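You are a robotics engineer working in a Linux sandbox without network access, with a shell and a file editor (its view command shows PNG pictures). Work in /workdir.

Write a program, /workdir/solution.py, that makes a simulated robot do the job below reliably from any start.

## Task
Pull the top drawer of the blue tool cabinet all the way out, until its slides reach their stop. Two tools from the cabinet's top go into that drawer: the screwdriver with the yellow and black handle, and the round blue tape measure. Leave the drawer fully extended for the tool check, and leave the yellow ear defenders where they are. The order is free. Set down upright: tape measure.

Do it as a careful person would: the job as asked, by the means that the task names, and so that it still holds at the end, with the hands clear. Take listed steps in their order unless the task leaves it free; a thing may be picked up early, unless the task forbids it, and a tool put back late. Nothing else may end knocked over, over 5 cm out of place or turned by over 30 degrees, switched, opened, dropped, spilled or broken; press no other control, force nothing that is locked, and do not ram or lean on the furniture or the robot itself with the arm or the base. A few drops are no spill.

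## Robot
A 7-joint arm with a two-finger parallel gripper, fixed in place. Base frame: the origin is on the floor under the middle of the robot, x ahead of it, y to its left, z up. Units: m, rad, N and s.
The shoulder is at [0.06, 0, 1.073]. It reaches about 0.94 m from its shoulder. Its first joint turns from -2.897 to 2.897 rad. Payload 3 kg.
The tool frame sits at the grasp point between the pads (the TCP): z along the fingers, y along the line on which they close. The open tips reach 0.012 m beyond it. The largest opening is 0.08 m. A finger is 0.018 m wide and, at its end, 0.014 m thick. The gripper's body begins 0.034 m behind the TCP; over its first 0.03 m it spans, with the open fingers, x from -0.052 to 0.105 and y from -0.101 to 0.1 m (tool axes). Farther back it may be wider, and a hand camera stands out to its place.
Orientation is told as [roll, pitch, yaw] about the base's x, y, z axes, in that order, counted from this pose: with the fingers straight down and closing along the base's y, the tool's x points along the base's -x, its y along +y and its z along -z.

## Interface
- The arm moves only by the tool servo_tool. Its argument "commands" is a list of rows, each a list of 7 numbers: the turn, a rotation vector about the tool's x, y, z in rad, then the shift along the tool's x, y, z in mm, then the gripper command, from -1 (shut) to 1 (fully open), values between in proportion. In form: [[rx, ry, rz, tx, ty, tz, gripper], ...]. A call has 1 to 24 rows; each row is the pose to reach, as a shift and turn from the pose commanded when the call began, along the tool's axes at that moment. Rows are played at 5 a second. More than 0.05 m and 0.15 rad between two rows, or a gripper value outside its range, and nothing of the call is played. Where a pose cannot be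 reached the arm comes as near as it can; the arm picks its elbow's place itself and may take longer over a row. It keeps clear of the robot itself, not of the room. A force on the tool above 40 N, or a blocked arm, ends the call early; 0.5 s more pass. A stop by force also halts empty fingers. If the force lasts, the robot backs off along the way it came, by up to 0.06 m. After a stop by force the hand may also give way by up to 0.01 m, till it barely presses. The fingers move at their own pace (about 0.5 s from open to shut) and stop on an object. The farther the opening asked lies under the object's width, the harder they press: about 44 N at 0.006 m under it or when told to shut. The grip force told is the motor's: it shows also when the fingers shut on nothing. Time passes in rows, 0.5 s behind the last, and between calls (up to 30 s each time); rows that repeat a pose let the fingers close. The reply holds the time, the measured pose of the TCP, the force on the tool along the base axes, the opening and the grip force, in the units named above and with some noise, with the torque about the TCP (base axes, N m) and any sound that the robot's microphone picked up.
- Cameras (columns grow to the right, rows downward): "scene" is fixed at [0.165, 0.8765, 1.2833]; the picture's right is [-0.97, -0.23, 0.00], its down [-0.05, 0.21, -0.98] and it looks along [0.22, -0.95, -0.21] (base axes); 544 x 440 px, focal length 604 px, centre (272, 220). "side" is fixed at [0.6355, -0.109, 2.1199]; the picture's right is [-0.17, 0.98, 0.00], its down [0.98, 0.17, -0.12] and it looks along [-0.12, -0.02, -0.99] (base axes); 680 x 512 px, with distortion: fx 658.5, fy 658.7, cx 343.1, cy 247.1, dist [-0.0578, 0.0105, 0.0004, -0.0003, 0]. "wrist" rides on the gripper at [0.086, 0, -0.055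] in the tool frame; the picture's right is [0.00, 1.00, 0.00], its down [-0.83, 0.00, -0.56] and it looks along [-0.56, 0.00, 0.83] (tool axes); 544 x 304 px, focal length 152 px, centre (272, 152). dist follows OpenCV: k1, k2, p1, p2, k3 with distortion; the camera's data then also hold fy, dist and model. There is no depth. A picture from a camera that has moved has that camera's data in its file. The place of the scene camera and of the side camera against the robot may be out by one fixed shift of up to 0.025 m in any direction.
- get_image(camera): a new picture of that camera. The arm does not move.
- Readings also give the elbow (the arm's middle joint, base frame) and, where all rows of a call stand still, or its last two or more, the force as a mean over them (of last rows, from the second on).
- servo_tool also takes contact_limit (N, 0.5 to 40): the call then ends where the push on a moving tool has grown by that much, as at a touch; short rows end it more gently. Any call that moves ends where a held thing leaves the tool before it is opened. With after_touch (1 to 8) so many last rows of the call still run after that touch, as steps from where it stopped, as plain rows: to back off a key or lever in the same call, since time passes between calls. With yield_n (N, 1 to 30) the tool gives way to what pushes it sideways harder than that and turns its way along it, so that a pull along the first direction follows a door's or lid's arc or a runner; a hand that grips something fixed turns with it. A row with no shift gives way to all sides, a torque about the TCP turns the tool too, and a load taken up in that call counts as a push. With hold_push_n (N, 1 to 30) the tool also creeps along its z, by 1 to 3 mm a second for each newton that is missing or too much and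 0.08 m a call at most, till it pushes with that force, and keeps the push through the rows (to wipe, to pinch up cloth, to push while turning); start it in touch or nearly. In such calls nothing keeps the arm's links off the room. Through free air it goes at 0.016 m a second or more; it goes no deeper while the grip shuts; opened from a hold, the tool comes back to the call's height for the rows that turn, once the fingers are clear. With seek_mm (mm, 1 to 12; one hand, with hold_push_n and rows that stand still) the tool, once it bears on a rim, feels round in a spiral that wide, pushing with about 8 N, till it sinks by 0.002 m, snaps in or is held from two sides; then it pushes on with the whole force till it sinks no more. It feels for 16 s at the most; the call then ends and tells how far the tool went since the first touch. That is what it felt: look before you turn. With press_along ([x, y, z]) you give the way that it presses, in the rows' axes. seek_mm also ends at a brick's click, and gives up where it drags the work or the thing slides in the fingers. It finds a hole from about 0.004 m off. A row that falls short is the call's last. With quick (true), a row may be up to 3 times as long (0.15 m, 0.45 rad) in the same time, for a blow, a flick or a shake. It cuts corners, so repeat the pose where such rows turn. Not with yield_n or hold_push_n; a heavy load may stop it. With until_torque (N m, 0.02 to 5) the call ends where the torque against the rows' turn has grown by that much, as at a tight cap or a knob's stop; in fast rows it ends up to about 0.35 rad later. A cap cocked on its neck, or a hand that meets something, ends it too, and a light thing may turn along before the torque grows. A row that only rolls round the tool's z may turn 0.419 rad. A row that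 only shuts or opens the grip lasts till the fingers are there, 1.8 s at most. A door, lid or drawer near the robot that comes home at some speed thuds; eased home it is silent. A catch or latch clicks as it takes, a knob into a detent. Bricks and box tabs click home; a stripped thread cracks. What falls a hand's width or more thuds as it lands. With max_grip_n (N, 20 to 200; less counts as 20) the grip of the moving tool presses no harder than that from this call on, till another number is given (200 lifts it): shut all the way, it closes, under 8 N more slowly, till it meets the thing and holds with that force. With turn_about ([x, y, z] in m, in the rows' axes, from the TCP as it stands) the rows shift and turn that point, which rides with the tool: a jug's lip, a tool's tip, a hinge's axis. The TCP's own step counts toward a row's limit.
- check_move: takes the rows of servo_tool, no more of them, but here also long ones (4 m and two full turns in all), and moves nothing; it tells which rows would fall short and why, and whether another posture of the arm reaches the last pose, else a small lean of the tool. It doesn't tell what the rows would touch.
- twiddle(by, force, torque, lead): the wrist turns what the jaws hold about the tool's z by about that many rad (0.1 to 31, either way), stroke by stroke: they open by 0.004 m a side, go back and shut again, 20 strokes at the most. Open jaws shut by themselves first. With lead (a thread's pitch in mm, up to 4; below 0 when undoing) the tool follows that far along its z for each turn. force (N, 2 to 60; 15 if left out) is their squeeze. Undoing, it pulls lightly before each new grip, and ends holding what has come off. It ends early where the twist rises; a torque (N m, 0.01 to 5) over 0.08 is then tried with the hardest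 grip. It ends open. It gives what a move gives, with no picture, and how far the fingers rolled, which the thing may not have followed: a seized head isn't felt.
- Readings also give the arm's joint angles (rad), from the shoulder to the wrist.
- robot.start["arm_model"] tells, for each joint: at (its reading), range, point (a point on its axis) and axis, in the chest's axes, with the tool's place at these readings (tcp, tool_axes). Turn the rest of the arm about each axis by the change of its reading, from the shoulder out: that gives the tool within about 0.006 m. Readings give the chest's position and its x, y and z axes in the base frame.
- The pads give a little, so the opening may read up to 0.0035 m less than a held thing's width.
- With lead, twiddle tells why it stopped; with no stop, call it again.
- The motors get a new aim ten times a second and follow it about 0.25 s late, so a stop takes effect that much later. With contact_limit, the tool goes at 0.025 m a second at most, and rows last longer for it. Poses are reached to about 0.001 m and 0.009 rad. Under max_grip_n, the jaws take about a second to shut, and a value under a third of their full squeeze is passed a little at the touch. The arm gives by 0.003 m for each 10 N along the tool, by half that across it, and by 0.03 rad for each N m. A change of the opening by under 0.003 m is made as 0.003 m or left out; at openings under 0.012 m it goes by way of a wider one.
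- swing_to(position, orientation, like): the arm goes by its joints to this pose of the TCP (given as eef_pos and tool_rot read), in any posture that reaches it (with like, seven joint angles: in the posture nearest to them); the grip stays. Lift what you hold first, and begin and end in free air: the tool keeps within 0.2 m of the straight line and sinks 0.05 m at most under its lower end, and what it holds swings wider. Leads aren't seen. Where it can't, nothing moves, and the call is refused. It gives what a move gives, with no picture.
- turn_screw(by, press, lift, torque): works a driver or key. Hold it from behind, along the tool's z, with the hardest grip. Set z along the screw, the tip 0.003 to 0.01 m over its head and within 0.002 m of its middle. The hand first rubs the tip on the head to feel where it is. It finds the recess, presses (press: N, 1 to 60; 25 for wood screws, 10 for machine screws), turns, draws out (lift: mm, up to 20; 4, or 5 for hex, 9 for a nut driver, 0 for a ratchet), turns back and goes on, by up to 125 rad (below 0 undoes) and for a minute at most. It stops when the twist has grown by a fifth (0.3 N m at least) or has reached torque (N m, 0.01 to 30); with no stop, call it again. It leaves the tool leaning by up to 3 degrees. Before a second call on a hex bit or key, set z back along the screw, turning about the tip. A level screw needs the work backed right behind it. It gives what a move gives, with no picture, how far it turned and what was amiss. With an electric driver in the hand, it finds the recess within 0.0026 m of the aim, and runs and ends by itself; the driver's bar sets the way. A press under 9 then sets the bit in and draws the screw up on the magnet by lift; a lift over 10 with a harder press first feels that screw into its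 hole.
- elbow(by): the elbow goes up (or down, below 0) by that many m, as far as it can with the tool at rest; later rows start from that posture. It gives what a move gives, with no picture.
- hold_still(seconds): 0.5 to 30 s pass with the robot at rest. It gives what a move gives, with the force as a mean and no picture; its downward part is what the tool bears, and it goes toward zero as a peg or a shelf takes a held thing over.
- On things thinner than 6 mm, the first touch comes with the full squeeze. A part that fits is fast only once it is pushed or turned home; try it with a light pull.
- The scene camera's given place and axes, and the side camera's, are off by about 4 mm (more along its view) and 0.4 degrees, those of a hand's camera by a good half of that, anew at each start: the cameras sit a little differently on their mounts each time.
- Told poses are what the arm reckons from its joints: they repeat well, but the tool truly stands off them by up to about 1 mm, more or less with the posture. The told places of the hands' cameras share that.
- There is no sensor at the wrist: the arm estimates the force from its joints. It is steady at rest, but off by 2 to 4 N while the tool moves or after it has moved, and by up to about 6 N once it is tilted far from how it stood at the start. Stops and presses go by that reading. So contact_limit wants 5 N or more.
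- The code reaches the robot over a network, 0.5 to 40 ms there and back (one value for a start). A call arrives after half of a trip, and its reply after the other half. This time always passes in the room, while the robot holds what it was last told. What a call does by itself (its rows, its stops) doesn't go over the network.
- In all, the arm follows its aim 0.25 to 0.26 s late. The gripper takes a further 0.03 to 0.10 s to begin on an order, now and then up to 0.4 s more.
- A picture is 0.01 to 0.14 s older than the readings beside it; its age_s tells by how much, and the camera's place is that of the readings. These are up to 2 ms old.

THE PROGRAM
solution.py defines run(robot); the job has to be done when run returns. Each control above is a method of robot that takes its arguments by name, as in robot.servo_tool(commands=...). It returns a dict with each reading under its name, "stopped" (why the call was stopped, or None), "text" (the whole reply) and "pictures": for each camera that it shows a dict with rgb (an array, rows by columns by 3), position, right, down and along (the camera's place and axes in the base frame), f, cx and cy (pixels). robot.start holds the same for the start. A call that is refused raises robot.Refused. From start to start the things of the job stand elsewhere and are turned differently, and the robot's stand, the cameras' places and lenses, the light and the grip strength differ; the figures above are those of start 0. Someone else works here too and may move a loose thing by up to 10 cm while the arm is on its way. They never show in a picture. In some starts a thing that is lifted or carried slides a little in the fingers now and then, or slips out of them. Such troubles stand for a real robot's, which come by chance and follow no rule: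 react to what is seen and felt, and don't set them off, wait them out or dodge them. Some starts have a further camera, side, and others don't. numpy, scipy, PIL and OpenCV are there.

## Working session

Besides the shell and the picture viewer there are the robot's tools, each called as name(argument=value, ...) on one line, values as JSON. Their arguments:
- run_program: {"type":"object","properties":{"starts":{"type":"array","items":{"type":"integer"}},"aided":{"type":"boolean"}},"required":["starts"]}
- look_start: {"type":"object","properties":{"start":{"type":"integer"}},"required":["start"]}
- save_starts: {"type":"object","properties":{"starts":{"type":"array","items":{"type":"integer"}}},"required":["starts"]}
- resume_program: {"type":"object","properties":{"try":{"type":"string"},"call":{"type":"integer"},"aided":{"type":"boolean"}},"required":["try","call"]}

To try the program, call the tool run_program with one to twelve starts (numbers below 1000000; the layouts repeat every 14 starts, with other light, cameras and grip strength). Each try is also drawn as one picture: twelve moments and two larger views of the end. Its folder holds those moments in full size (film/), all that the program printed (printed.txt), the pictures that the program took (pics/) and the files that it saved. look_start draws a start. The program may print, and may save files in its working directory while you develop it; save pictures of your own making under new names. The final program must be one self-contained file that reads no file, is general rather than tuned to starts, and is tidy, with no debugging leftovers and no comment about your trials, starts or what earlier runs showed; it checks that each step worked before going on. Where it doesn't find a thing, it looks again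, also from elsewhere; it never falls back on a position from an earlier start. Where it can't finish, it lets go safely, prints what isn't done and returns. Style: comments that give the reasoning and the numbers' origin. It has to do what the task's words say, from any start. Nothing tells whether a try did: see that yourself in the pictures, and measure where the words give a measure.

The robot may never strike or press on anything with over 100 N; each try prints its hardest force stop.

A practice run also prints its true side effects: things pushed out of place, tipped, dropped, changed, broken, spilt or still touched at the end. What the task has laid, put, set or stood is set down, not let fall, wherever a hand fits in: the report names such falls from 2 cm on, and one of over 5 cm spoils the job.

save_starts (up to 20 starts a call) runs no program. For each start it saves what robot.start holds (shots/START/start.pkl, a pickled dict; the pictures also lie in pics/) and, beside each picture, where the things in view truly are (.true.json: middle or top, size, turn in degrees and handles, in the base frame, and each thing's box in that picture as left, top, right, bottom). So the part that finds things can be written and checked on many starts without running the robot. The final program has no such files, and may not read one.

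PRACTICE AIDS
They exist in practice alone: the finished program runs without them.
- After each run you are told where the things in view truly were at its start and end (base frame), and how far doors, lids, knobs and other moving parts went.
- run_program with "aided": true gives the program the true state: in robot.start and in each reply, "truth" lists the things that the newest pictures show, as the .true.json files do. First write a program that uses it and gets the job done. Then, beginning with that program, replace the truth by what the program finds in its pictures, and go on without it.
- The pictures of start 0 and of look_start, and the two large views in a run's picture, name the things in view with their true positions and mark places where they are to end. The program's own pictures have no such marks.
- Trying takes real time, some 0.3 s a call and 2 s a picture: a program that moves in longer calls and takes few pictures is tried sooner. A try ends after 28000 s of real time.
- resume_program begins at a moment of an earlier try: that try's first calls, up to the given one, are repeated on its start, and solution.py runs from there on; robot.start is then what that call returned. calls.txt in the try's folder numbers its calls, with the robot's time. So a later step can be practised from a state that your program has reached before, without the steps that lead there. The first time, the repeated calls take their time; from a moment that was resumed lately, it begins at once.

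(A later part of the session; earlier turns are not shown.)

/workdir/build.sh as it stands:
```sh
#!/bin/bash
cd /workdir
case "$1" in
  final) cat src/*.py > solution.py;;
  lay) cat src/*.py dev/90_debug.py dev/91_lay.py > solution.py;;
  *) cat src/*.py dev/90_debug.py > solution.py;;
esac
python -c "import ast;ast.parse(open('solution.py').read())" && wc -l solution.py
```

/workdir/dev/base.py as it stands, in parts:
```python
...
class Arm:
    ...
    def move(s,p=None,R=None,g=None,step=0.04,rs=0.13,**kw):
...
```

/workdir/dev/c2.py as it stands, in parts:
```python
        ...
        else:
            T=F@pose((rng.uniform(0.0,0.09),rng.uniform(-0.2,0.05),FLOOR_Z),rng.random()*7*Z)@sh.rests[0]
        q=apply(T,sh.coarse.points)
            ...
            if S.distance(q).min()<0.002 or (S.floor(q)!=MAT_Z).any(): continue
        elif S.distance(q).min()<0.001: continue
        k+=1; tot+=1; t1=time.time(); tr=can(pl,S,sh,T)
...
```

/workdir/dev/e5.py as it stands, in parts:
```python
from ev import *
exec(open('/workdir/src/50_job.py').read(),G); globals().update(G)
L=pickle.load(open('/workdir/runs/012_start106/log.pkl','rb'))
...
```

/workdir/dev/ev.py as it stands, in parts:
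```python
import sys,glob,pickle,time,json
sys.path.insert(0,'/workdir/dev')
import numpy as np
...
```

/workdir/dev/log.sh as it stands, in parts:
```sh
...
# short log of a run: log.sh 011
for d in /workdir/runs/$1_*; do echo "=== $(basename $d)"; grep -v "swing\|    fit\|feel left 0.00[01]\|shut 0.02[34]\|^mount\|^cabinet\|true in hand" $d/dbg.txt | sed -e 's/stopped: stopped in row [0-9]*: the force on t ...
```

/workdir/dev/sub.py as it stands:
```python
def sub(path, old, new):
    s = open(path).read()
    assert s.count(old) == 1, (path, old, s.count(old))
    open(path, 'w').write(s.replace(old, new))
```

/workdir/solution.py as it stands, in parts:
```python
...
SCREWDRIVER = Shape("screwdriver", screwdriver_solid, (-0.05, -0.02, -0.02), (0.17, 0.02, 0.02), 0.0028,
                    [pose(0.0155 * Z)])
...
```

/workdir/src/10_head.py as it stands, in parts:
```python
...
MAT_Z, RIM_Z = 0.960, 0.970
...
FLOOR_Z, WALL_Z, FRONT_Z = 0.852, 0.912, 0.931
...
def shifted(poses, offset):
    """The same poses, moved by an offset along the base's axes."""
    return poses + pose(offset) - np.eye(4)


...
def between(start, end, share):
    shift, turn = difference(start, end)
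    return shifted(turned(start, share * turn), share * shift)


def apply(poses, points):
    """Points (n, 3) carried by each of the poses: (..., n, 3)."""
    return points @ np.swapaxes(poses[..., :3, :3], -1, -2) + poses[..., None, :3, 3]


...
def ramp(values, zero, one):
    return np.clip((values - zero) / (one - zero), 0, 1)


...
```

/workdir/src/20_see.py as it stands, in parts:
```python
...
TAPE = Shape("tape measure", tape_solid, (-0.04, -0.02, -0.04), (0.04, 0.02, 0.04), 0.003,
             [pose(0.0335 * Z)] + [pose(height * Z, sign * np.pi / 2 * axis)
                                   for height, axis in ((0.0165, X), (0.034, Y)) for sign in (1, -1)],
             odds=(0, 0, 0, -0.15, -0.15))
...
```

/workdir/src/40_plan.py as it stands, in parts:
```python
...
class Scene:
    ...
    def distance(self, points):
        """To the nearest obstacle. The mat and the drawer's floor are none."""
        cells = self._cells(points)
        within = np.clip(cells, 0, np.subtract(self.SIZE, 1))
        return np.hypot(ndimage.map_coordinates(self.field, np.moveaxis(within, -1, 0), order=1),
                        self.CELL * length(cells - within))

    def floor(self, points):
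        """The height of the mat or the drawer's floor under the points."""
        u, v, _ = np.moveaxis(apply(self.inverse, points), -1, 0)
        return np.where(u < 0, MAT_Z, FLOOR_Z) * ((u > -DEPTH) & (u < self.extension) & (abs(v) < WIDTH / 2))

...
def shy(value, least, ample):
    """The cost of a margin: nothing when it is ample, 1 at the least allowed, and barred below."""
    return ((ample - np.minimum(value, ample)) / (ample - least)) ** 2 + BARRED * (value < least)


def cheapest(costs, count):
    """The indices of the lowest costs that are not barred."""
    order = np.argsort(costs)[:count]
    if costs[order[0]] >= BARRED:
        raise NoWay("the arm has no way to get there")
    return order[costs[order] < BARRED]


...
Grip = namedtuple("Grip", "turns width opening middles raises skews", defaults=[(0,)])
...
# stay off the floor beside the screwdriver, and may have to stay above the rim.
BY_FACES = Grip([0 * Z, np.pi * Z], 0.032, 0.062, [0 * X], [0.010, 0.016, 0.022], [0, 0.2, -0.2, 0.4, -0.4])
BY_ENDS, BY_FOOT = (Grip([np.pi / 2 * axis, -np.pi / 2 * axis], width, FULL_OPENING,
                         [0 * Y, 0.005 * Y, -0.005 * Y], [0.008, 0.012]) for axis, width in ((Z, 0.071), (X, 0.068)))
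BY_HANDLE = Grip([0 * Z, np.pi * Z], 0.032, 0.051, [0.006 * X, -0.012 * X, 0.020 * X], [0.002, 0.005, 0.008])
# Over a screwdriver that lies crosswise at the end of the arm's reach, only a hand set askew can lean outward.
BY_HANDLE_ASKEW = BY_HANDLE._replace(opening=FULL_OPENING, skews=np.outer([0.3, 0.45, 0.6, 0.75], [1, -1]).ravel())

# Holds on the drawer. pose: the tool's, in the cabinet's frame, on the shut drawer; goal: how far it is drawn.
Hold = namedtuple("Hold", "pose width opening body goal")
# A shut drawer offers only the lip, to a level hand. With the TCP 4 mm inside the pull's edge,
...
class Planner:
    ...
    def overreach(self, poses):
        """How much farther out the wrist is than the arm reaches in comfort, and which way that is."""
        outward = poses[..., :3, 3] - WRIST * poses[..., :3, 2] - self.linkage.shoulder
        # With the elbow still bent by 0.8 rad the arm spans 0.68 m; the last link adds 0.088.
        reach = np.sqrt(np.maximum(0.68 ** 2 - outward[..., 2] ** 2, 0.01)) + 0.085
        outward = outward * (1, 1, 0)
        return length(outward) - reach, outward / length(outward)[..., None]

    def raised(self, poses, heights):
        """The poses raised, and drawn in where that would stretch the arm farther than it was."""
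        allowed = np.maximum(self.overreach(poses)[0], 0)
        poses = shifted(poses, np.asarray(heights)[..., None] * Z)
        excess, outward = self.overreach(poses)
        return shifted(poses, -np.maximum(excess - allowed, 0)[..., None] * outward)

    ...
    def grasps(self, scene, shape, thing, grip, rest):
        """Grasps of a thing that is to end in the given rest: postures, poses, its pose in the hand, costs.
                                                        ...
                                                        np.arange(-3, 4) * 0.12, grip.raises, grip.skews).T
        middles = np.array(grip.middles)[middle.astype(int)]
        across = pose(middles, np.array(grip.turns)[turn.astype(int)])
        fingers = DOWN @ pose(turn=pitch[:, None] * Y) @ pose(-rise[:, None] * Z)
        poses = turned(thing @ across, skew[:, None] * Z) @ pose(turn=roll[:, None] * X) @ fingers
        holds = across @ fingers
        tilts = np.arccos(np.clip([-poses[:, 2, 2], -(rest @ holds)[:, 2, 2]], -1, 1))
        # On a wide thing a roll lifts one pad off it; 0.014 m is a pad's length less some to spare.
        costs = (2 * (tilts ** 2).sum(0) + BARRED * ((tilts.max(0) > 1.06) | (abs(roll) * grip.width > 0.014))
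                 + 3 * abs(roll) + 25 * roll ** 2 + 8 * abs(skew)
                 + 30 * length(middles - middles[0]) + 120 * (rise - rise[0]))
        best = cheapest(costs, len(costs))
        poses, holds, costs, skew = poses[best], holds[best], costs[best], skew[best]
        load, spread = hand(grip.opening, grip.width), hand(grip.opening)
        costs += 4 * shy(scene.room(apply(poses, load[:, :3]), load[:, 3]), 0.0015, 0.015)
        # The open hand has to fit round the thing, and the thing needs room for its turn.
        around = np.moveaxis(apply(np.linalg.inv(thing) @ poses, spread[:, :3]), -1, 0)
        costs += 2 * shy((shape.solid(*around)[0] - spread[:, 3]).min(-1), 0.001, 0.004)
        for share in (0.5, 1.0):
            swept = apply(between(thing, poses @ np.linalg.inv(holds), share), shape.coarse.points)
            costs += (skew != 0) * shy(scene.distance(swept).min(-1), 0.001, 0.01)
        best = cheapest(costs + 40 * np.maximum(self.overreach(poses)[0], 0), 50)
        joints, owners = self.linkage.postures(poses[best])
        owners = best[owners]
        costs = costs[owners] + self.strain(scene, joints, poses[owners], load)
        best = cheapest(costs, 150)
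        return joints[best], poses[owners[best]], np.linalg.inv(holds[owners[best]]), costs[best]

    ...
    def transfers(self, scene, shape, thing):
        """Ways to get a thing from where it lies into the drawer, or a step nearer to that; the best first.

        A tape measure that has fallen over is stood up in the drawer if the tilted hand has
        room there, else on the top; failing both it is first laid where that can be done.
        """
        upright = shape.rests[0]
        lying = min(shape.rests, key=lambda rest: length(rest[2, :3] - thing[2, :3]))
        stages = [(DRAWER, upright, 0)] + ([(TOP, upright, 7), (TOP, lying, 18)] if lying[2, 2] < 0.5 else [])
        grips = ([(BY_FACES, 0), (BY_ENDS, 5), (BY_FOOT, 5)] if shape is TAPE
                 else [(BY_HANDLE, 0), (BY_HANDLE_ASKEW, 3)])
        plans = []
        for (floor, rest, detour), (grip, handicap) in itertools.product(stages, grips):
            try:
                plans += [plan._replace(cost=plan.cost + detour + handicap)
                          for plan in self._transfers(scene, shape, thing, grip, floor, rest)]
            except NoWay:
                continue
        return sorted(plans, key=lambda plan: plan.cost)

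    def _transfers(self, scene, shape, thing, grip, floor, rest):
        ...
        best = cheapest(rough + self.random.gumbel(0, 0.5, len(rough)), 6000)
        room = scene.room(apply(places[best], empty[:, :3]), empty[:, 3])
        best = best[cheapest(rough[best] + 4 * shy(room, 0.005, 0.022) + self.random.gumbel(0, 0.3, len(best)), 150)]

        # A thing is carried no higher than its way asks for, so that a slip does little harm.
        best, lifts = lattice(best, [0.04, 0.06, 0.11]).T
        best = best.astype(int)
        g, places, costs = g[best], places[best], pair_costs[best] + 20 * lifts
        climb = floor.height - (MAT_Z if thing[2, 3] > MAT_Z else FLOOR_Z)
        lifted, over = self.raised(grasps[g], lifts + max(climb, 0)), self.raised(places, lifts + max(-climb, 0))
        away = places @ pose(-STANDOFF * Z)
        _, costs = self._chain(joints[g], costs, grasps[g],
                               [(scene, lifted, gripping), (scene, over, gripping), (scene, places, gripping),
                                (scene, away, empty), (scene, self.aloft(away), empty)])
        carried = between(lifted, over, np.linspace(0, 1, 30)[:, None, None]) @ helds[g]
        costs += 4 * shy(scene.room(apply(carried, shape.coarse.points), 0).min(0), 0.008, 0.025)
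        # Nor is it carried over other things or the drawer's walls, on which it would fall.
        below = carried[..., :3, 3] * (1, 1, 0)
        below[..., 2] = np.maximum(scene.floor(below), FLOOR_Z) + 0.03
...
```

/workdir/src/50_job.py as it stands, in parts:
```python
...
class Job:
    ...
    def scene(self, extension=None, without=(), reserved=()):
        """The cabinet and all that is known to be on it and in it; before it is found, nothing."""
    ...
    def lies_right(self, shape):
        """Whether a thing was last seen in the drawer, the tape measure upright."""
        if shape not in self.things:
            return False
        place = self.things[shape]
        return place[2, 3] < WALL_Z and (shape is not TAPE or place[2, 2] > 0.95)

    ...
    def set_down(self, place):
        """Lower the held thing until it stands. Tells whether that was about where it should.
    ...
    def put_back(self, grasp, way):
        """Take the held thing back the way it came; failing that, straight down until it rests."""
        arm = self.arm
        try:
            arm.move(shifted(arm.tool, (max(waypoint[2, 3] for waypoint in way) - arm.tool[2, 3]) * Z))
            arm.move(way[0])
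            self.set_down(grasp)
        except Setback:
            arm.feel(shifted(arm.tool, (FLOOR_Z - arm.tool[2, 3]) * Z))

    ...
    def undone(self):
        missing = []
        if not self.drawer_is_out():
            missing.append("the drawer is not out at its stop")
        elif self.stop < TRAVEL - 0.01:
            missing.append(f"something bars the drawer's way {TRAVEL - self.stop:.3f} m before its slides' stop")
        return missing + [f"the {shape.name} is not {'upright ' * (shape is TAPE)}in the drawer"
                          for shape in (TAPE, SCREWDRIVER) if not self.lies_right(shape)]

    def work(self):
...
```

```bash
cd /workdir && python - <<'EOF'
import sys; sys.path.insert(0,'dev')
from sub import sub
sub('src/40_plan.py', """        for share in (0.5, 1.0):
            swept = apply(between(thing, poses @ np.linalg.inv(holds), share), shape.coarse.points)
            costs += (skew != 0) * shy(scene.distance(swept).min(-1), 0.001, 0.01)
        best = cheapest(costs + 40 * np.maximum(self.overreach(poses)[0], 0), 50)
""", """        squared = poses @ np.linalg.inv(holds)
        before, half_way, after = (ramp(scene.distance(apply(place, shape.coarse.points)), 0.008, 0).sum(-1)
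                                   for place in (thing, between(thing, squared, 0.5), squared))
        costs += (skew != 0) * shy(before - np.maximum(half_way, after), -2, 0)
        # 0.04 m beyond its reach in comfort, the arm is straight.
        excess = np.maximum(self.overreach(poses)[0], 0)
        best = cheapest(costs + 40 * excess + 4 * shy(-excess, -0.04, -0.02), 50)
""")
sub('src/40_plan.py', "        # The open hand has to fit round the thing, and the thing needs room for its turn.\n",
    "        # The open hand has to fit round the thing, and the thing's turn must not bring more of it up against others.\n")
sub('src/40_plan.py', """        climb = floor.height - (MAT_Z if thing[2, 3] > MAT_Z else FLOOR_Z)
        lifted, over = self.raised(grasps[g], lifts + max(climb, 0)), self.raised(places, lifts + max(-climb, 0))
""", """        in_drawer = thing[2, 3] < MAT_Z
        climb = floor.height - (FLOOR_Z if in_drawer else MAT_Z)
        # What has fallen close under the cabinet's face is drawn clear of it while it is lifted.
        clearance = apply(scene.inverse @ thing, shape.coarse.points)[:, 0].min()
        drawn = shifted(grasps[g], in_drawer * max(0.018 - clearance, 0) * scene.frame[:3, 0])
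        lifted, over = self.raised(drawn, lifts + max(climb, 0)), self.raised(places, lifts + max(-climb, 0))
""")
sub('src/50_job.py', """            arm.move(way[0])
            self.set_down(grasp)
""", """            arm.move(way[0])
            self.set_down(shifted(way[0], (grasp[2, 3] - way[0][2, 3]) * Z))
""")
sub('dev/c2.py', "        elif S.distance(q).min()<0.001: continue",
    "        elif S.distance(q[apply(S.inverse,q)[:,0]>0.01]).min(initial=1)<0.001 or apply(S.inverse,q)[:,0].min()<-0.03: continue")
sub('dev/c2.py', "rng.uniform(0.0,0.09)", "rng.uniform(0.015,0.06)")
EOF
cd dev && export OMP_NUM_THREADS=1 OPENBLAS_NUM_THREADS=1 && (timeout 550 python c2.py driver 16 2 > o_driver1.txt 2>&1 &&  timeout 400 python c2.py driverfell 10 2 1 9 > o_dfell1.txt 2>&1 &
timeout 550 python c2.py tapefell 14 2 1 9 > o_fell1.txt 2>&1; wait); cat o_driver1.txt; sort -k3 o_fell1.txt; sort -k3 o_dfell1.txt
```

```text
2 [-0.37  0.27 -1.29] r0.867: BY_HANDLE_ASKEW n19 c14 tilt 38 skew 0.45 room 22 3s
2 [-0.35  0.19 -1.29] r0.853: BY_HANDLE_ASKEW n27 c14 tilt 38 skew 0.45 room 24 3s
2 [-0.39  0.21 -1.29] r0.892: BY_HANDLE_ASKEW n14 c17 tilt 38 skew 0.75 room 24 3s
2 [-0.35  0.28 -1.29] r0.852: BY_HANDLE_ASKEW n21 c13 tilt 30 skew 0.45 room 16 3s
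2 [-0.38  0.28 -1.29] r0.881: BY_HANDLE_ASKEW n16 c16 tilt 38 skew 0.60 room 24 3s
2 [-0.37  0.22 -1.29] r0.871: BY_HANDLE_ASKEW n26 c15 tilt 38 skew 0.60 room 24 3s
2 [-0.39  0.25 -1.29] r0.891: BY_HANDLE_ASKEW n16 c17 tilt 38 skew 0.75 room 24 3s
2 [-0.39  0.25 -1.29] r0.889: BY_HANDLE_ASKEW n18 c16 tilt 38 skew 0.75 room 24 2s
2 [-0.34  0.16 -1.29] r0.847: BY_HANDLE n33 c12 tilt 14 skew 0.01 room 5 4s
2 [-0.37  0.25 -1.29] r0.871: BY_HANDLE_ASKEW n27 c15 tilt 38 skew 0.60 room 24 3s
2 [-0.38  0.26 -1.29] r0.881: BY_HANDLE_ASKEW n22 c16 tilt 38 skew 0.60 room 24 3s
2 [-0.35  0.16 -1.29] r0.862: BY_HANDLE_ASKEW n27 c15 tilt 38 skew 0.60 room 24 3s
2 [-0.4   0.27 -1.29] r0.894: BY_HANDLE_ASKEW n10 c17 tilt 38 skew 0.75 room 15 3s
2 [-0.39  0.24 -1.29] r0.893: BY_HANDLE_ASKEW n16 c17 tilt 38 skew 0.75 room 24 3s
2 [-0.39  0.19 -1.29] r0.892: BY_HANDLE_ASKEW n13 c17 tilt 45 skew 0.75 room 22 3s
2 [-0.37  0.21 -1.29] r0.877: BY_HANDLE_ASKEW n31 c16 tilt 38 skew 0.60 room 24 3s
driver 16 16
9 [0.02 0.01 0.6 ] r0.608: BY_FACES n18 c14 tilt 45 skew -0.40 room 7 2s
2 [ 0.02  0.02 -1.52] r0.553: BY_ENDS n7 c12 tilt 38 skew -0.00 room 10 2s
1 [ 0.02 -0.01 -2.52] r0.620: BY_FACES n19 c13 tilt 45 skew -0.40 room 7 2s
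1 [ 0.02 -0.04 -0.31] r0.638: BY_FACES n21 c8 tilt 38 skew 0.20 room 11 2s
2 [ 0.02 -0.05 -1.18] r0.597: NONE 0s
1 [ 0.02 -0.07 -3.07] r0.659: BY_FACES n17 c6 tilt 38 skew 0.00 room 11 2s
1 [ 0.02 -0.13 -1.03] r0.703: NONE 0s
2 [ 0.02 -0.19  1.92] r0.685: BY_ENDS n14 c16 tilt 53 skew -0.00 room 4 2s
2 [ 0.03  0.02 -1.99] r0.543: BY_ENDS n4 c17 tilt 45 skew 0.00 room 4 2s
2 [ 0.03  0.03 -2.99] r0.544: BY_FACES n20 c8 tilt 38 skew -0.00 room 16 2s
1 [ 0.03 -0.    2.12] r0.604: NONE 0s
9 [ 0.03 -0.01  1.96] r0.613: BY_ENDS n6 c16 tilt 45 skew 0.00 room 6 2s
2 [ 0.03 -0.03  2.96] r0.575: BY_FACES n22 c6 tilt 38 skew -0.00 room 14 2s
9 [ 0.03 -0.05 -2.94] r0.634: BY_FACES n26 c6 tilt 38 skew 0.00 room 17 2s
9 [ 0.03 -0.08  0.46] r0.654: BY_FACES n21 c8 tilt 45 skew 0.00 room 12 2s
1 [ 0.03 -0.08  0.58] r0.659: BY_FACES n21 c13 tilt 49 skew 0.03 room 7 2s
9 [ 0.03 -0.11 -1.92] r0.680: BY_ENDS n27 c15 tilt 53 skew -0.00 room 6 2s
2 [ 0.03 -0.13 -0.58] r0.640: BY_FACES n16 c13 tilt 60 skew -0.00 room 5 1s
2 [ 0.03 -0.15  2.42] r0.655: BY_FACES n7 c16 tilt 55 skew -0.00 room 7 2s
1 [ 0.03 -0.16  0.51] r0.720: BY_FACES n23 c10 tilt 60 skew 0.00 room 10 2s
9 [0.04 0.03 0.63] r0.575: BY_FACES n20 c11 tilt 31 skew -0.40 room 13 2s
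2 [ 0.04  0.02 -0.85] r0.541: NONE 0s
2 [ 0.04  0.04 -1.5 ] r0.526: BY_ENDS n20 c10 tilt 23 skew 0.00 room 13 2s
9 [ 0.04 -0.05  1.87] r0.629: BY_ENDS n33 c11 tilt 38 skew 0.00 room 12 2s
2 [ 0.04 -0.05 -0.25] r0.583: BY_FACES n28 c6 tilt 31 skew -0.00 room 16 1s
2 [ 0.04 -0.06  1.05] r0.583: BY_ENDS n21 c14 tilt 38 skew -0.00 room 6 3s
1 [ 0.04 -0.13 -0.4 ] r0.692: BY_FACES n45 c6 tilt 45 skew -0.00 room 14 2s
1 [ 0.04 -0.17  2.82] r0.720: BY_FACES n19 c6 tilt 38 skew -0.00 room 12 2s
1 [ 0.04 -0.17 -1.92] r0.722: BY_ENDS n18 c12 tilt 38 skew -0.00 room 9 2s
9 [0.02 0.04 0.93] r0.583: NONE 0s
1 [0.04 0.04 1.01] r0.572: NONE 0s
9 [ 0.05 -0.02  0.12] r0.602: BY_FACES n24 c4 tilt 23 skew -0.00 room 13 1s
2 [ 0.05 -0.04  2.85] r0.564: BY_FACES n23 c6 tilt 23 skew 0.20 room 11 1s
1 [ 0.05 -0.05  0.14] r0.620: BY_FACES n25 c4 tilt 23 skew 0.00 room 12 2s
1 [ 0.05 -0.1  -2.44] r0.656: BY_FACES n29 c8 tilt 45 skew -0.20 room 14 1s
9 [ 0.05 -0.12  1.33] r0.675: BY_ENDS n63 c8 tilt 30 skew 0.00 room 15 3s
9 [ 0.05 -0.12 -1.35] r0.676: BY_ENDS n72 c9 tilt 23 skew 0.00 room 13 3s
9 [ 0.05 -0.13 -2.06] r0.679: BY_ENDS n68 c10 tilt 38 skew -0.00 room 16 3s
9 [ 0.05 -0.15  0.44] r0.699: BY_FACES n43 c5 tilt 30 skew -0.20 room 14 2s
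2 [ 0.05 -0.17  0.73] r0.660: BY_FACES n42 c9 tilt 38 skew -0.40 room 13 2s
9 [ 0.05 -0.18  0.24] r0.722: BY_FACES n36 c4 tilt 23 skew -0.20 room 20 2s
1 [ 0.06 -0.12  2.96] r0.672: BY_FACES n32 c3 tilt 23 skew 0.00 room 16 2s
tapefell 36 42
1 [ 0.02  0.   -1.5 ] r0.605: NONE 1s
2 [ 0.02  0.02 -1.52] r0.553: NONE 1s
9 [ 0.02 -0.01 -1.57] r0.613: NONE 1s
2 [ 0.02 -0.05 -1.18] r0.597: NONE 1s
1 [ 0.02 -0.13 -1.03] r0.703: NONE 1s
1 [ 0.02 -0.18 -0.3 ] r0.738: BY_HANDLE_ASKEW n23 c12 tilt 23 skew 0.30 room 13 2s
9 [ 0.02 -0.2   1.26] r0.756: NONE 1s
2 [ 0.02 -0.2  -0.45] r0.694: BY_HANDLE_ASKEW n3 c21 tilt 31 skew 0.60 room 3 2s
2 [ 0.03 -0.07  1.51] r0.601: NONE 1s
9 [ 0.03 -0.08  0.46] r0.654: BY_HANDLE_ASKEW n32 c13 tilt 15 skew -0.45 room 10 2s
2 [ 0.03 -0.13 -0.58] r0.640: BY_HANDLE_ASKEW n15 c15 tilt 23 skew 0.60 room 15 3s
1 [ 0.03 -0.16  0.51] r0.720: BY_HANDLE_ASKEW n14 c13 tilt 23 skew -0.45 room 13 2s
1 [ 0.03 -0.2  -1.76] r0.750: NONE 1s
2 [ 0.04  0.04 -1.5 ] r0.526: NONE 1s
9 [ 0.04 -0.05  1.87] r0.629: NONE 1s
2 [ 0.04 -0.05 -0.25] r0.583: BY_HANDLE n36 c9 tilt 23 skew -0.00 room 7 4s
2 [ 0.04 -0.07  0.28] r0.594: BY_HANDLE n41 c10 tilt 16 skew -0.00 room 4 4s
1 [ 0.04 -0.07 -1.01] r0.647: NONE 1s
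1 [ 0.04 -0.13 -0.4 ] r0.692: BY_HANDLE n16 c10 tilt 38 skew -0.00 room 4 4s
1 [ 0.04 -0.17 -1.92] r0.722: NONE 1s
9 [ 0.05  0.03 -1.33] r0.565: NONE 1s
1 [ 0.05 -0.05  0.14] r0.620: BY_HANDLE n42 c6 tilt 16 skew 0.00 room 9 4s
9 [ 0.05 -0.06 -1.97] r0.633: NONE 1s
2 [ 0.05 -0.08 -1.44] r0.588: NONE 1s
9 [ 0.05 -0.12 -1.35] r0.676: NONE 1s
9 [ 0.05 -0.13 -2.06] r0.679: NONE 2s
9 [ 0.05 -0.15  0.44] r0.699: BY_HANDLE n22 c7 tilt 23 skew 0.00 room 8 4s
1 [ 0.05 -0.15 -0.67] r0.700: BY_HANDLE_ASKEW n18 c16 tilt 23 skew 0.60 room 9 3s
2 [ 0.05 -0.17  0.73] r0.660: NONE 1s
9 [ 0.05 -0.18  0.24] r0.722: BY_HANDLE n71 c4 tilt 23 skew -0.00 room 21 4s
driverfell 12 30
```

```bash
cd /workdir && python - <<'EOF'
import sys; sys.path.insert(0,'dev')
from sub import sub
sub('src/40_plan.py', """[1, -1]).ravel())
""", """[1, -1]).ravel())
BY_SHAFT = Grip([0 * Z, np.pi * Z], 0.006, 0.070, [0.075 * X, 0.100 * X, 0.125 * X], [0.001, 0.003],
                [0, 0.3, -0.3, 0.6, -0.6, 0.8, -0.8, 1.0, -1.0])
""")
sub('src/40_plan.py', "(BY_HANDLE_ASKEW, 3)])", "(BY_HANDLE_ASKEW, 3), (BY_SHAFT, 15)])")
sub('dev/c2.py', "rng.uniform(0.015,0.06)", "rng.uniform(0.015,0.06 if sh is TAPE else 0.11)")
EOF
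cd dev && export OMP_NUM_THREADS=1 OPENBLAS_NUM_THREADS=1 && (timeout 550 python c2.py driverfell 15 2 1 > o_a.txt 2>&1 &
timeout 550 python c2.py driverfell 15 9 3 > o_b.txt 2>&1; wait); cat o_a.txt o_b.txt | sed 's/\[ */[/' | sort -k2
```

```text
driverfell 20 30
driverfell 22 30
1 [0.02 -0.04 -0.31] r0.636: BY_HANDLE_ASKEW n58 c15 tilt 15 skew 0.30 room 3 4s
2 [0.02 -0.05 -1.18] r0.594: NONE 2s
3 [0.02 -0.14 -0.67] r0.808: BY_HANDLE_ASKEW n29 c24 tilt 23 skew 0.60 room 6 4s
9 [0.02 -0.17  0.05] r0.731: BY_HANDLE n60 c6 tilt 23 skew 0.00 room 10 5s
9 [0.02 -0.2   1.26] r0.753: NONE 2s
1 [0.03  0.   -1.5 ] r0.600: NONE 2s
2 [0.03  0.02 -1.52] r0.545: NONE 2s
3 [0.03 -0.01 -1.02] r0.681: NONE 2s
9 [0.03 -0.01 -1.57] r0.607: NONE 2s
1 [0.03 -0.13 -1.03] r0.696: NONE 2s
1 [0.03 -0.18 -0.3 ] r0.732: BY_HANDLE_ASKEW n59 c10 tilt 23 skew 0.30 room 13 5s
2 [0.03 -0.19  1.92] r0.678: NONE 2s
2 [0.03 -0.2  -0.45] r0.690: BY_HANDLE_ASKEW n20 c19 tilt 23 skew 0.45 room 3 4s
3 [0.04  0.01 -1.68] r0.660: NONE 2s
1 [0.04 -0.01  1.48] r0.601: NONE 2s
9 [0.04 -0.01  1.96] r0.602: NONE 2s
3 [0.04 -0.01 -1.23] r0.680: NONE 2s
1 [0.04 -0.04 -0.65] r0.626: BY_SHAFT n20 c19 tilt 0 skew 0.00 room 13 3s
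3 [0.04 -0.08 -0.34] r0.742: BY_HANDLE n54 c11 tilt 23 skew 0.00 room 6 6s
9 [0.04 -0.11 -1.92] r0.673: NONE 2s
2 [0.04 -0.13 -0.58] r0.630: BY_HANDLE n18 c14 tilt 45 skew -0.00 room 2 5s
1 [0.04 -0.16  0.51] r0.711: BY_HANDLE n47 c12 tilt 45 skew 0.00 room 5 4s
2 [0.05 -0.07  1.51] r0.587: NONE 2s
3 [0.05 -0.1   0.08] r0.768: BY_HANDLE n107 c4 tilt 8 skew -0.00 room 16 5s
3 [0.05 -0.18  1.35] r0.842: NONE 2s
2 [0.06 -0.05 -0.25] r0.563: BY_HANDLE n108 c5 tilt 8 skew -0.00 room 12 6s
3 [0.06 -0.05 -1.12] r0.717: BY_SHAFT n11 c32 tilt 23 skew -1.00 room 8 3s
1 [0.06 -0.07 -1.01] r0.630: BY_HANDLE_ASKEW n24 c17 tilt 23 skew 0.60 room 10 5s
9 [0.06 -0.08  0.46] r0.639: BY_HANDLE n105 c10 tilt 16 skew 0.00 room 4 5s
2 [0.06 -0.2   1.04] r0.666: BY_HANDLE_ASKEW n49 c16 tilt 23 skew -0.75 room 9 5s
9 [0.07 -0.05  1.87] r0.609: NONE 2s
2 [0.07 -0.07  0.28] r0.570: BY_HANDLE n105 c3 tilt 0 skew -0.00 room 13 6s
1 [0.07 -0.13 -0.4 ] r0.673: BY_HANDLE n140 c3 tilt 15 skew -0.00 room 18 6s
2 [0.08 -0.06  0.29] r0.557: BY_HANDLE n109 c4 tilt 10 skew -0.00 room 15 6s
9 [0.08 -0.08 -1.04] r0.626: BY_HANDLE n75 c12 tilt 45 skew -0.00 room 5 6s
3 [0.08 -0.11 -2.16] r0.769: BY_HANDLE n6 c14 tilt 38 skew 0.00 room 2 4s
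3 [0.08 -0.13  0.01] r0.787: BY_HANDLE n125 c4 tilt 8 skew 0.00 room 16 5s
2 [0.08 -0.17  0.73] r0.637: BY_HANDLE n94 c5 tilt 23 skew -0.00 room 13 6s
1 [0.09 -0.05  0.14] r0.594: BY_HANDLE n143 c9 tilt 8 skew 0.00 room 4 5s
2 [0.09 -0.06 -1.96] r0.549: NONE 2s
9 [0.09 -0.06 -1.97] r0.607: NONE 2s
2 [0.09 -0.08 -1.44] r0.557: BY_HANDLE n58 c12 tilt 16 skew 0.01 room 3 6s
3 [0.09 -0.1   0.14] r0.761: BY_HANDLE n159 c3 tilt 0 skew -0.00 room 20 5s
9 [0.09 -0.12  1.33] r0.651: BY_HANDLE n6 c14 tilt 16 skew 0.01 room 2 4s
9 [0.09 -0.12 -1.35] r0.651: BY_HANDLE_ASKEW n58 c14 tilt 23 skew 0.75 room 13 6s
9 [0.09 -0.15  0.44] r0.675: BY_HANDLE n150 c2 tilt 0 skew 0.00 room 19 6s
1 [0.09 -0.15 -0.67] r0.676: BY_HANDLE n82 c7 tilt 10 skew -0.00 room 8 6s
2 [0.09 -0.17  0.4 ] r0.628: BY_HANDLE n121 c3 tilt 0 skew -0.00 room 13 6s
9 [0.09 -0.18  0.24] r0.700: BY_HANDLE n124 c2 tilt 8 skew -0.00 room 16 5s
1 [0.09 -0.18 -0.5 ] r0.700: BY_HANDLE n75 c5 tilt 7 skew -0.00 room 13 5s
1 [0.1  -0.04 -0.61] r0.585: BY_HANDLE n110 c4 tilt 8 skew -0.00 room 14 5s
1 [0.1  -0.09 -2.16] r0.624: BY_HANDLE n64 c7 tilt 16 skew 0.00 room 10 4s
9 [0.1  -0.12 -1.15] r0.642: BY_HANDLE n89 c7 tilt 31 skew -0.00 room 9 6s
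9 [0.1  -0.13 -2.06] r0.652: BY_HANDLE n53 c9 tilt 16 skew 0.00 room 7 4s
3 [0.1  -0.13 -2.35] r0.790: BY_HANDLE n20 c6 tilt 16 skew 0.00 room 17 4s
3 [0.1  -0.16  0.47] r0.817: BY_HANDLE n125 c4 tilt 8 skew 0.00 room 16 6s
2 [0.11 -0.09  2.23] r0.556: BY_HANDLE n28 c7 tilt 38 skew 0.00 room 10 4s
3 [0.11 -0.13  2.2 ] r0.784: BY_HANDLE n11 c13 tilt 7 skew 0.00 room 9 5s
3 [0.11 -0.13 -1.74] r0.788: BY_HANDLE n61 c8 tilt 10 skew 0.00 room 9 6s
1 [0.11 -0.14  1.8 ] r0.654: BY_HANDLE n44 c6 tilt 23 skew -0.00 room 10 5s
```

```bash
cd /workdir && python - <<'EOF'
import sys; sys.path.insert(0,'dev')
from sub import sub
sub('src/40_plan.py', """BY_SHAFT = Grip([0 * Z, np.pi * Z], 0.006, 0.070, [0.075 * X, 0.100 * X, 0.125 * X], [0.001, 0.003],
                [0, 0.3, -0.3, 0.6, -0.6, 0.8, -0.8, 1.0, -1.0])
""", "")
sub('src/40_plan.py', "(BY_HANDLE_ASKEW, 3), (BY_SHAFT, 15)])", "(BY_HANDLE_ASKEW, 3)])")
sub('src/50_job.py', """        return missing + [f"the {shape.name} is not {'upright ' * (shape is TAPE)}in the drawer"
                          for shape in (TAPE, SCREWDRIVER) if not self.lies_right(shape)]
""", """        for shape in (TAPE, SCREWDRIVER):
            if not self.lies_right(shape):
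                missing.append(f"the {shape.name} is not {'upright ' * (shape is TAPE)}in the drawer")
            elif shape not in self.put_down:
                missing.append(f"the {shape.name} fell into the drawer and could not be taken up to be set down")
        return missing
""")
EOF
./build.sh && python - <<'EOF'
import sys; sys.path.insert(0,'/workdir/dev')
from sub import sub
p='/workdir/solution.py'
sub(p,"costs = (2 * (tilts ** 2).sum(0)","costs = (20 * ((tilts - 0.66) ** 2).sum(0)")
sub(p,"[0, 0.2, -0.2, 0.4, -0.4])","[0.4, -0.4])")
sub(p,"np.outer([0.3, 0.45, 0.6, 0.75]","np.outer([0.75]")
sub(p,"[(BY_FACES, 0), (BY_ENDS, 5), (BY_FOOT, 5)]","[(BY_FACES, 0), (BY_ENDS, 35), (BY_FOOT, 35)]")
sub(p,"[(BY_HANDLE, 0), (BY_HANDLE_ASKEW, 3)]","[(BY_HANDLE, 40), (BY_HANDLE_ASKEW, 3)]")
EOF
```

```text
1409 solution.py
```

run_program(starts=[2018,2017,2022,2024])

```text
start 2018: the program ran to its end; ended at 305 s after 163 calls; force stops 0; side effects: none; picture: runs/032_start2018/film.png
truly, at the start (base frame, m): top tool cabinet drawer middle [0.722, -0.227, 0.872], slid to 0.0 (shut 0.0, open 0.375); flat screwdriver middle [0.704, -0.467, 0.975], turned 61.0 degrees; tape measure middle [0.678, -0.179, 0.993], turned -28.0 degrees
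truly, at the end (base frame, m): top tool cabinet drawer middle [0.457, 0.038, 0.872], slid to 0.375 (shut 0.0, open 0.375); flat screwdriver middle [0.633, 0.124, 0.867], turned 128.0 degrees; top tool cabinet drawer inside top [0.52, -0.025, 0.852], turned -135.0 degrees; tape measure middle [0.612, -0.073, 0.886], turned -45.0 degrees; ear defenders middle [0.929, -0.16, 1.001], turned -25.0 degrees; cross screwdriver middle [0.492, -0.139, 0.867], turned 45.0 degrees
truly, parts that move: top tool cabinet drawer slides from 0 (shut) to 375 (open) mm: 0 at the start, 0 to 375 on the way, 375 at the end; second tool cabinet drawer slides from 0 (shut) to 375 (open) mm: 0 at the start, 0 to 0 on the way, 0 at the end; third tool cabinet drawer slides from 0 (shut) to 375 (open) mm: 0 at the start, 0 to 0 on the way, 0 at the end; fourth tool cabinet drawer slides from 0 (shut) to 375 (open) mm: 0 at the start, 0 to 0 on the way, 0 at the end
Done: the drawer is out at its stop, with the screwdriver and the upright tape measure in it.

start 2017: the program ran to its end; ended at 216 s after 112 calls; force stops 0; side effects: none; picture: runs/032_start2017/film.png
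truly, at the start (base frame, m): top tool cabinet drawer middle [0.671, 0.4, 0.872], slid to 0.0 (shut 0.0, open 0.375); flat screwdriver middle [0.73, 0.146, 0.975], turned 46.0 degrees; tape measure middle [0.803, 0.297, 0.993], turned 4.0 degrees
truly, at the end (base frame, m): top tool cabinet drawer middle [0.296, 0.4, 0.872], slid to 0.375 (shut 0.0, open 0.375); flat screwdriver middle [0.371, 0.553, 0.867], turned -9.0 degrees; top tool cabinet drawer inside top [0.386, 0.4, 0.852], turned -90.0 degrees; tape measure middle [0.48, 0.427, 0.886], turned 0.0 degrees; ear defenders middle [0.714, 0.55, 1.001], turned 20.0 degrees
truly, parts that move: top tool cabinet drawer slides from 0 (shut) to 375 (open) mm: 0 at the start, 0 to 375 on the way, 375 at the end; second tool cabinet drawer slides from 0 (shut) to 375 (open) mm: 0 at the start, 0 to 0 on the way, 0 at the end; third tool cabinet drawer slides from 0 (shut) to 375 (open) mm: 0 at the start, 0 to 0 on the way, 0 at the end; fourth tool cabinet drawer slides from 0 (shut) to 375 (open) mm: 0 at the start, 0 to 0 on the way, 0 at the end
Done: the drawer is out at its stop, with the screwdriver and the upright tape measure in it.

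start 2022: the program ran to its end; ended at 210 s after 112 calls; force stops 0; side effects: none; picture: runs/032_start2022/film.png
truly, at the start (base frame, m): top tool cabinet drawer middle [0.521, 0.5, 0.872], slid to 0.0 (shut 0.0, open 0.375); flat screwdriver middle [0.641, 0.431, 0.975], turned 24.0 degrees; tape measure middle [0.502, 0.575, 0.993], turned -142.0 degrees
truly, at the end (base frame, m): top tool cabinet drawer middle [0.146, 0.5, 0.872], slid to 0.375 (shut 0.0, open 0.375); flat screwdriver middle [0.273, 0.673, 0.867], turned 30.0 degrees; top tool cabinet drawer inside top [0.236, 0.5, 0.852], turned -90.0 degrees; tape measure middle [0.324, 0.548, 0.886], turned 179.0 degrees; ear defenders middle [0.729, 0.65, 1.001], turned 20.0 degrees
truly, parts that move: top tool cabinet drawer slides from 0 (shut) to 375 (open) mm: 0 at the start, 0 to 375 on the way, 375 at the end; second tool cabinet drawer slides from 0 (shut) to 375 (open) mm: 0 at the start, 0 to 0 on the way, 0 at the end; third tool cabinet drawer slides from 0 (shut) to 375 (open) mm: 0 at the start, 0 to 0 on the way, 0 at the end; fourth tool cabinet drawer slides from 0 (shut) to 375 (open) mm: 0 at the start, 0 to 0 on the way, 0 at the end
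Done: the drawer is out at its stop, with the screwdriver and the upright tape measure in it.

start 2024: the program ran to its end; ended at 342 s after 189 calls; force stops 0; side effects: none; picture: runs/032_start2024/film.png
truly, at the start (base frame, m): top tool cabinet drawer middle [0.671, 0.35, 0.872], slid to 0.0 (shut 0.0, open 0.375); flat screwdriver middle [0.574, 0.16, 0.975], turned 90.0 degrees; tape measure middle [0.681, 0.178, 0.993], turned -147.0 degrees
truly, at the end (base frame, m): top tool cabinet drawer middle [0.296, 0.35, 0.872], slid to 0.375 (shut 0.0, open 0.375); flat screwdriver middle [0.338, 0.526, 0.867], turned 150.0 degrees; top tool cabinet drawer inside top [0.386, 0.35, 0.852], turned -90.0 degrees; tape measure middle [0.267, 0.425, 0.886], turned 0.0 degrees; ear defenders middle [0.724, 0.5, 1.001], turned 20.0 degrees
truly, parts that move: top tool cabinet drawer slides from 0 (shut) to 375 (open) mm: 0 at the start, 0 to 375 on the way, 375 at the end; second tool cabinet drawer slides from 0 (shut) to 375 (open) mm: 0 at the start, 0 to 0 on the way, 0 at the end; third tool cabinet drawer slides from 0 (shut) to 375 (open) mm: 0 at the start, 0 to 0 on the way, 0 at the end; fourth tool cabinet drawer slides from 0 (shut) to 375 (open) mm: 0 at the start, 0 to 0 on the way, 0 at the end
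Not done: the screwdriver fell into the drawer and could not be taken up to be set down.
```

```bash
cd /workdir && cp final_v2.py solution.py; R=$(ls runs | tail -1 | cut -c1-3); for d in runs/${R}_*; do echo "== $d"; grep -h "approach\|Setback\|left the tool\|SOUND\|feel left\|shut\|stopped\|survey" $d/dbg.txt | sed -n '/approach/,$p' | sed -e 's/the commanded pose.*| at/| at/' -e 's/stopped: stopped in//' -e "s/'ear defenders': ([^)]*), //" | cut -c1-270; done
```

```text
== runs/032_start2017
  #59 approach tape measure [0.805 0.296 0.993] corr [1.811 1.065 0.   ] 2.2 dir [ 0.461 -0.195 -0.866] at [-4.605  1.947  8.66 ] lift 0.04 w 0.032 cost 10.1 tilt 30/30 from [-0.2632, 0.1029, 0.9935, -3.0631] goal [0.06, -0.0296, 0.8855, 3.1342]
  #61 feel left 0.0006 {} [ 0.916  0.792 -0.665  1.395  0.129  0.695 -2.414]
  #62 shut 0.032
  #66  row 7: the force on the tool changed by as much as was asked; | at [0.4766, 0.4272, 0.8944] F [-0.2, -0.2, -4.5] open 0.032
  #66 feel left 0.0253 {'expected': 0.028} [ 1.62   0.454 -0.801  2.265 -0.407  0.239 -1.834]
#82 survey ext 0.3745 [0.541 0.397] {'screwdriver': ([0.69, 0.102, 0.975], 46), 'tape measure': ([0.48, 0.427, 0.885], 0)} contents 1813 cpu 32
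  #88 approach screwdriver [0.688 0.104 0.975] corr [-1.445  1.486  0.   ] -0.4 dir [ 0.295 -0.417 -0.86 ] at [17.639  3.333  6.878] lift 0.04 w 0.032 cost 22.7 tilt 31/30 from [-0.1451, 0.2949, 0.9755, -2.3478] goal [0.2251, -0.164, 0.8675, 3.1343]
  #90 feel left 0.0008 {} [ 0.339  0.257 -0.178  2.152 -0.51   0.258 -2.58 ]
  #91 shut 0.0315
  #96  row 8: the force on the tool changed by as much as was asked; | at [0.3297, 0.5606, 0.8741] F [-0.6, 0.2, -1.3] open 0.0315
  #96 feel left 0.0247 {'expected': 0.028} [ 0.986  0.469  0.22   2.012 -0.997  0.709 -1.176]
#112 survey ext 0.3745 [0.541 0.397] {'screwdriver': ([0.311, 0.561, 0.867], -10), 'tape measure': ([0.479, 0.426, 0.885], 0)} contents 1820 cpu 43
== runs/032_start2018
  #59 approach tape measure [ 0.679 -0.179  0.993] corr [2.703 0.221 0.   ] 1.3 dir [ 0.561 -0.237 -0.793] at [-5.607  2.371  7.934] lift 0.04 w 0.032 cost 7.4 tilt 38/38 from [-0.0661, -0.0019, 0.9935, -2.8227] goal [0.0751, -0.0451, 0.8855, 3.1381]
  #61 feel left 0.0012 {} [ 0.054  0.209 -0.337  2.147 -0.894  0.374 -1.758]
  #62 shut 0.0321
  #63  row 3: the held thing left the tool; | at [0.6746, -0.1741, 1.0419] F [-0.9, 0.8, 0.1] open 0.0
Setback: the arm did not get where it was sent (stopped in row 3: the held thing left the tool; the commanded pose is now the measured one); looking again.
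#79 survey ext 0.3750 [ 0.63  -0.134] {'screwdriver': ([0.674, -0.52, 0.975], 63), 'tape measure': ([0.672, -0.184, 0.993], -52)} contents 1597 cpu 32
  #85 approach tape measure [ 0.674 -0.183  0.993] corr [1.471 1.224 0.   ] 0.9 dir [ 0.561 -0.237 -0.793] at [-5.607  2.371  7.934] lift 0.04 w 0.032 cost 8.8 tilt 38/38 from [-0.0651, 0.0038, 0.9935, 3.0366] goal [0.0601, -0.0301, 0.8855, 3.1382]
  #87 feel left 0.0007 {} [-0.515  0.267  0.36   2.009 -0.993  0.831 -1.349]
  #88 shut 0.0321
  #92  row 7: the force on the tool changed by as much as was asked; | at [0.6044, -0.0664, 0.8936] F [-0.7, 1.2, -1.0] open 0.0321
  #92 feel left 0.0252 {'expected': 0.028} [-0.525  0.246  0.408  2.347 -1.574  0.459 -1.075]
#108 survey ext 0.3750 [ 0.63  -0.134] {'screwdriver': ([0.675, -0.52, 0.975], 63), 'tape measure': ([0.61, -0.072, 0.885], -42)} contents 1648 cpu 48
  #114 approach screwdriver [ 0.676 -0.519  0.975] corr [1.25  0.889 0.   ] -1.8 dir [-0.445 -0.415 -0.793] at [9.563 3.32  6.347] lift 0.04 w 0.032 cost 13.7 tilt 38/38 from [-0.3039, 0.2413, 0.9755, -1.2905] goal [0.105, -0.1944, 0.8675, 0.5206]
  #116 feel left 0.0012 {} [-0.586  0.682 -0.087  1.468 -0.675  0.565 -1.957]
  #117 shut 0.0
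Setback: the screwdriver is not between the jaws; looking again.
#133 survey ext 0.3750 [ 0.63  -0.134] {'screwdriver': ([0.71, -0.592, 0.975], 65), 'tape measure': ([0.61, -0.072, 0.885], -43)} contents 1628 cpu 60
  #139 approach screwdriver [ 0.71  -0.59   0.975] corr [-0.301  1.493  0.   ] -2.2 dir [-0.445 -0.415 -0.793] at [8.227 2.075 3.967] lift 0.04 w 0.032 cost 14.5 tilt 38/38 from [-0.378, 0.2679, 0.9755, -1.2674] goal [0.12, -0.1795, 0.8675, -0.0034]
  #141 feel left 0.0005 {} [-0.648  0.983 -0.073  0.977 -0.492  0.696 -2.21 ]
  #142 shut 0.033
  #147  row 8: the force on the tool changed by as much as was asked; | at [0.6653, 0.0851, 0.8705] F [-2.1, 1.9, 0.2] open 0.0324
  #147 feel left 0.0240 {'expected': 0.028} [ 0.152  0.426  0.045  2.105 -1.239  0.576 -1.098]
#163 survey ext 0.3745 [ 0.63  -0.134] {'screwdriver': ([0.67, 0.076, 0.867], 130), 'tape measure': ([0.609, -0.072, 0.885], -42)} contents 1659 cpu 71
== runs/032_start2022
  #59 approach tape measure [0.5   0.576 0.993] corr [-1.309  3.931  0.   ] -1.8 dir [-0.561  0.237 -0.793] at [ 5.607 -2.371  7.934] lift 0.04 w 0.032 cost 7.9 tilt 38/38 from [-0.1071, -0.0844, 0.9935, 0.6916] goal [0.0751, -0.0589, 0.8855, -0.0078]
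  #61 feel left 0.0003 {} [ 1.18   0.426 -0.257  1.847 -0.709  0.447 -1.888]
  #62 shut 0.032
  #66  row 7: the force on the tool changed by as much as was asked; | at [0.3124, 0.5496, 0.8938] F [2.1, -0.4, -1.7] open 0.032
  #66 feel left 0.0254 {'expected': 0.028} [ 1.471  0.398 -0.239  2.094 -0.948  0.677 -1.107]
#82 survey ext 0.3750 [0.393 0.491] {'screwdriver': ([0.586, 0.405, 0.975], 23), 'tape measure': ([0.325, 0.55, 0.885], -177)} contents 1451 cpu 32
  #88 approach screwdriver [0.586 0.409 0.975] corr [0.286 3.458 0.   ] 0.4 dir [ 0.445 -0.415 -0.793] at [3.773 2.075 3.967] lift 0.04 w 0.032 cost 14.6 tilt 38/38 from [-0.1921, 0.0865, 0.9755, -2.7339] goal [0.1801, -0.1472, 0.8675, -2.6264]
  #90 feel left 0.0007 {} [ 0.618  0.375  0.15   1.897 -0.963  0.787 -1.382]
  #91 shut 0.0337
  #96  row 8: the force on the tool changed by as much as was asked; | at [0.2139, 0.6409, 0.8695] F [-0.8, 1.3, 0.0] open 0.0337
  #96 feel left 0.0230 {'expected': 0.028} [ 1.03   0.559  0.382  1.951 -1.41   0.656 -1.173]
#112 survey ext 0.3750 [0.393 0.491] {'screwdriver': ([0.22, 0.641, 0.867], 29), 'tape measure': ([0.324, 0.55, 0.885], -176)} contents 1524 cpu 45
== runs/032_start2024
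  #59 approach tape measure [0.679 0.177 0.993] corr [-0.16  1.04  0.  ] -1.8 dir [-0.561 -0.237 -0.793] at [5.607 2.371 7.934] lift 0.04 w 0.032 cost 10.7 tilt 38/38 from [-0.1396, 0.1726, 0.9935, 0.5895] goal [0.2701, -0.0746, 0.8855, -3.1401]
  #61 feel left 0.0010 {} [ 0.323  0.216 -0.091  2.098  1.009  0.539  1.578]
  #62 shut 0.0321
  #67  row 7: the force on the tool changed by as much as was asked; | at [0.2759, 0.4253, 0.8934] F [-0.4, -1.3, -2.0] open 0.0321
  #67 feel left 0.0250 {'expected': 0.028} [0.654 0.302 0.279 2.185 0.48  1.138 0.625]
#83 survey ext 0.3735 [0.54 0.35] {'screwdriver': ([0.574, 0.099, 0.975], 90), 'tape measure': ([0.268, 0.423, 0.885], 0)} contents 1757 cpu 30
  #89 approach screwdriver [0.574 0.101 0.975] corr [0.126 1.547 0.   ] -0.9 dir [-0.259  0.116 -0.959] at [ 8.071 -0.925  7.672] lift 0.04 w 0.032 cost 58.7 tilt 16/15 from [-0.0344, 0.2495, 0.9755, -1.5855] goal [0.1051, -0.1497, 0.8675, 0.0009]
  #91 feel left 0.0009 {} [ 0.154  0.141  0.124  2.1   -0.258  1.107 -1.157]
  #92 shut 0.0335
  #93  row 3: the held thing left the tool; | at [0.5751, 0.1091, 1.023] F [-0.9, -1.0, 0.1] open 0.0
Setback: the arm did not get where it was sent (stopped in row 3: the held thing left the tool; the commanded pose is now the measured one); looking again.
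#109 survey ext 0.3745 [0.54 0.35] {'screwdriver': ([0.569, 0.094, 0.975], 91), 'tape measure': ([0.268, 0.423, 0.886], 0)} contents 1743 cpu 40
  #115 approach screwdriver [0.569 0.097 0.975] corr [0.063 2.182 0.   ] -0.4 dir [-0.259  0.116 -0.959] at [ 8.071 -0.925  7.672] lift 0.04 w 0.032 cost 59.2 tilt 16/15 from [-0.0293, 0.2536, 0.9755, -1.5541] goal [0.1051, -0.1645, 0.8675, 0.0011]
  #117 feel left 0.0008 {} [-0.024  0.124  0.304  2.131 -0.293  1.091 -1.159]
  #118 shut 0.0335
  #119  row 3: the held thing left the tool; | at [0.57, 0.1046, 1.0238] F [-1.2, 0.6, -0.9] open 0.0
Setback: the arm did not get where it was sent (stopped in row 3: the held thing left the tool; the commanded pose is now the measured one); looking again.
#135 survey ext 0.3745 [0.54  0.349] {'screwdriver': ([0.576, 0.093, 0.975], 96), 'tape measure': ([0.268, 0.423, 0.885], 0)} contents 1760 cpu 51
  #141 approach screwdriver [0.576 0.093 0.975] corr [-0.769  0.558  0.   ] -0.9 dir [-0.295  0.417 -0.86 ] at [-9.639 -3.333  6.878] lift 0.04 w 0.032 cost 23.1 tilt 31/30 from [-0.0357, 0.2568, 0.9755, -1.4748] goal [0.1051, -0.1495, 0.8675, 0.0002]
  #143 feel left 0.0007 {} [ 0.407  0.319 -0.176  1.848 -0.188  1.461 -0.66 ]
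  #144 shut 0.0405
Setback: the screwdriver is not between the jaws; looking again.
#160 survey ext 0.3735 [0.54  0.349] {'screwdriver': ([0.58, 0.09, 0.975], 78), 'tape measure': ([0.268, 0.423, 0.885], 0)} contents 1747 cpu 62
  #166 approach screwdriver [0.58  0.091 0.975] corr [0.442 1.196 0.   ] -0.4 dir [ 0.295  0.417 -0.86 ] at [17.639 -3.333  6.878] lift 0.04 w 0.032 cost 23.1 tilt 31/30 from [-0.0399, 0.2581, 0.9755, -1.782] goal [0.1501, -0.1497, 0.8675, -0.2621]
  #168 feel left 0.0008 {} [ 0.492  0.29  -0.461  1.939  0.534  1.36   0.862]
  #169 shut 0.0354
  #173  row 8: the held thing left the tool; | at [0.3748, 0.5041, 0.9054] F [-0.5, -0.8, 0.5] open 0.0
Setback: the arm did not get where it was sent (stopped in row 8: the held thing left the tool; the commanded pose is now the measured one); looking again.
#189 survey ext 0.3735 [0.54  0.349] {'screwdriver': ([0.39, 0.492, 0.867], 151), 'tape measure': ([0.268, 0.423, 0.885], -1)} contents 1731 cpu 74
```

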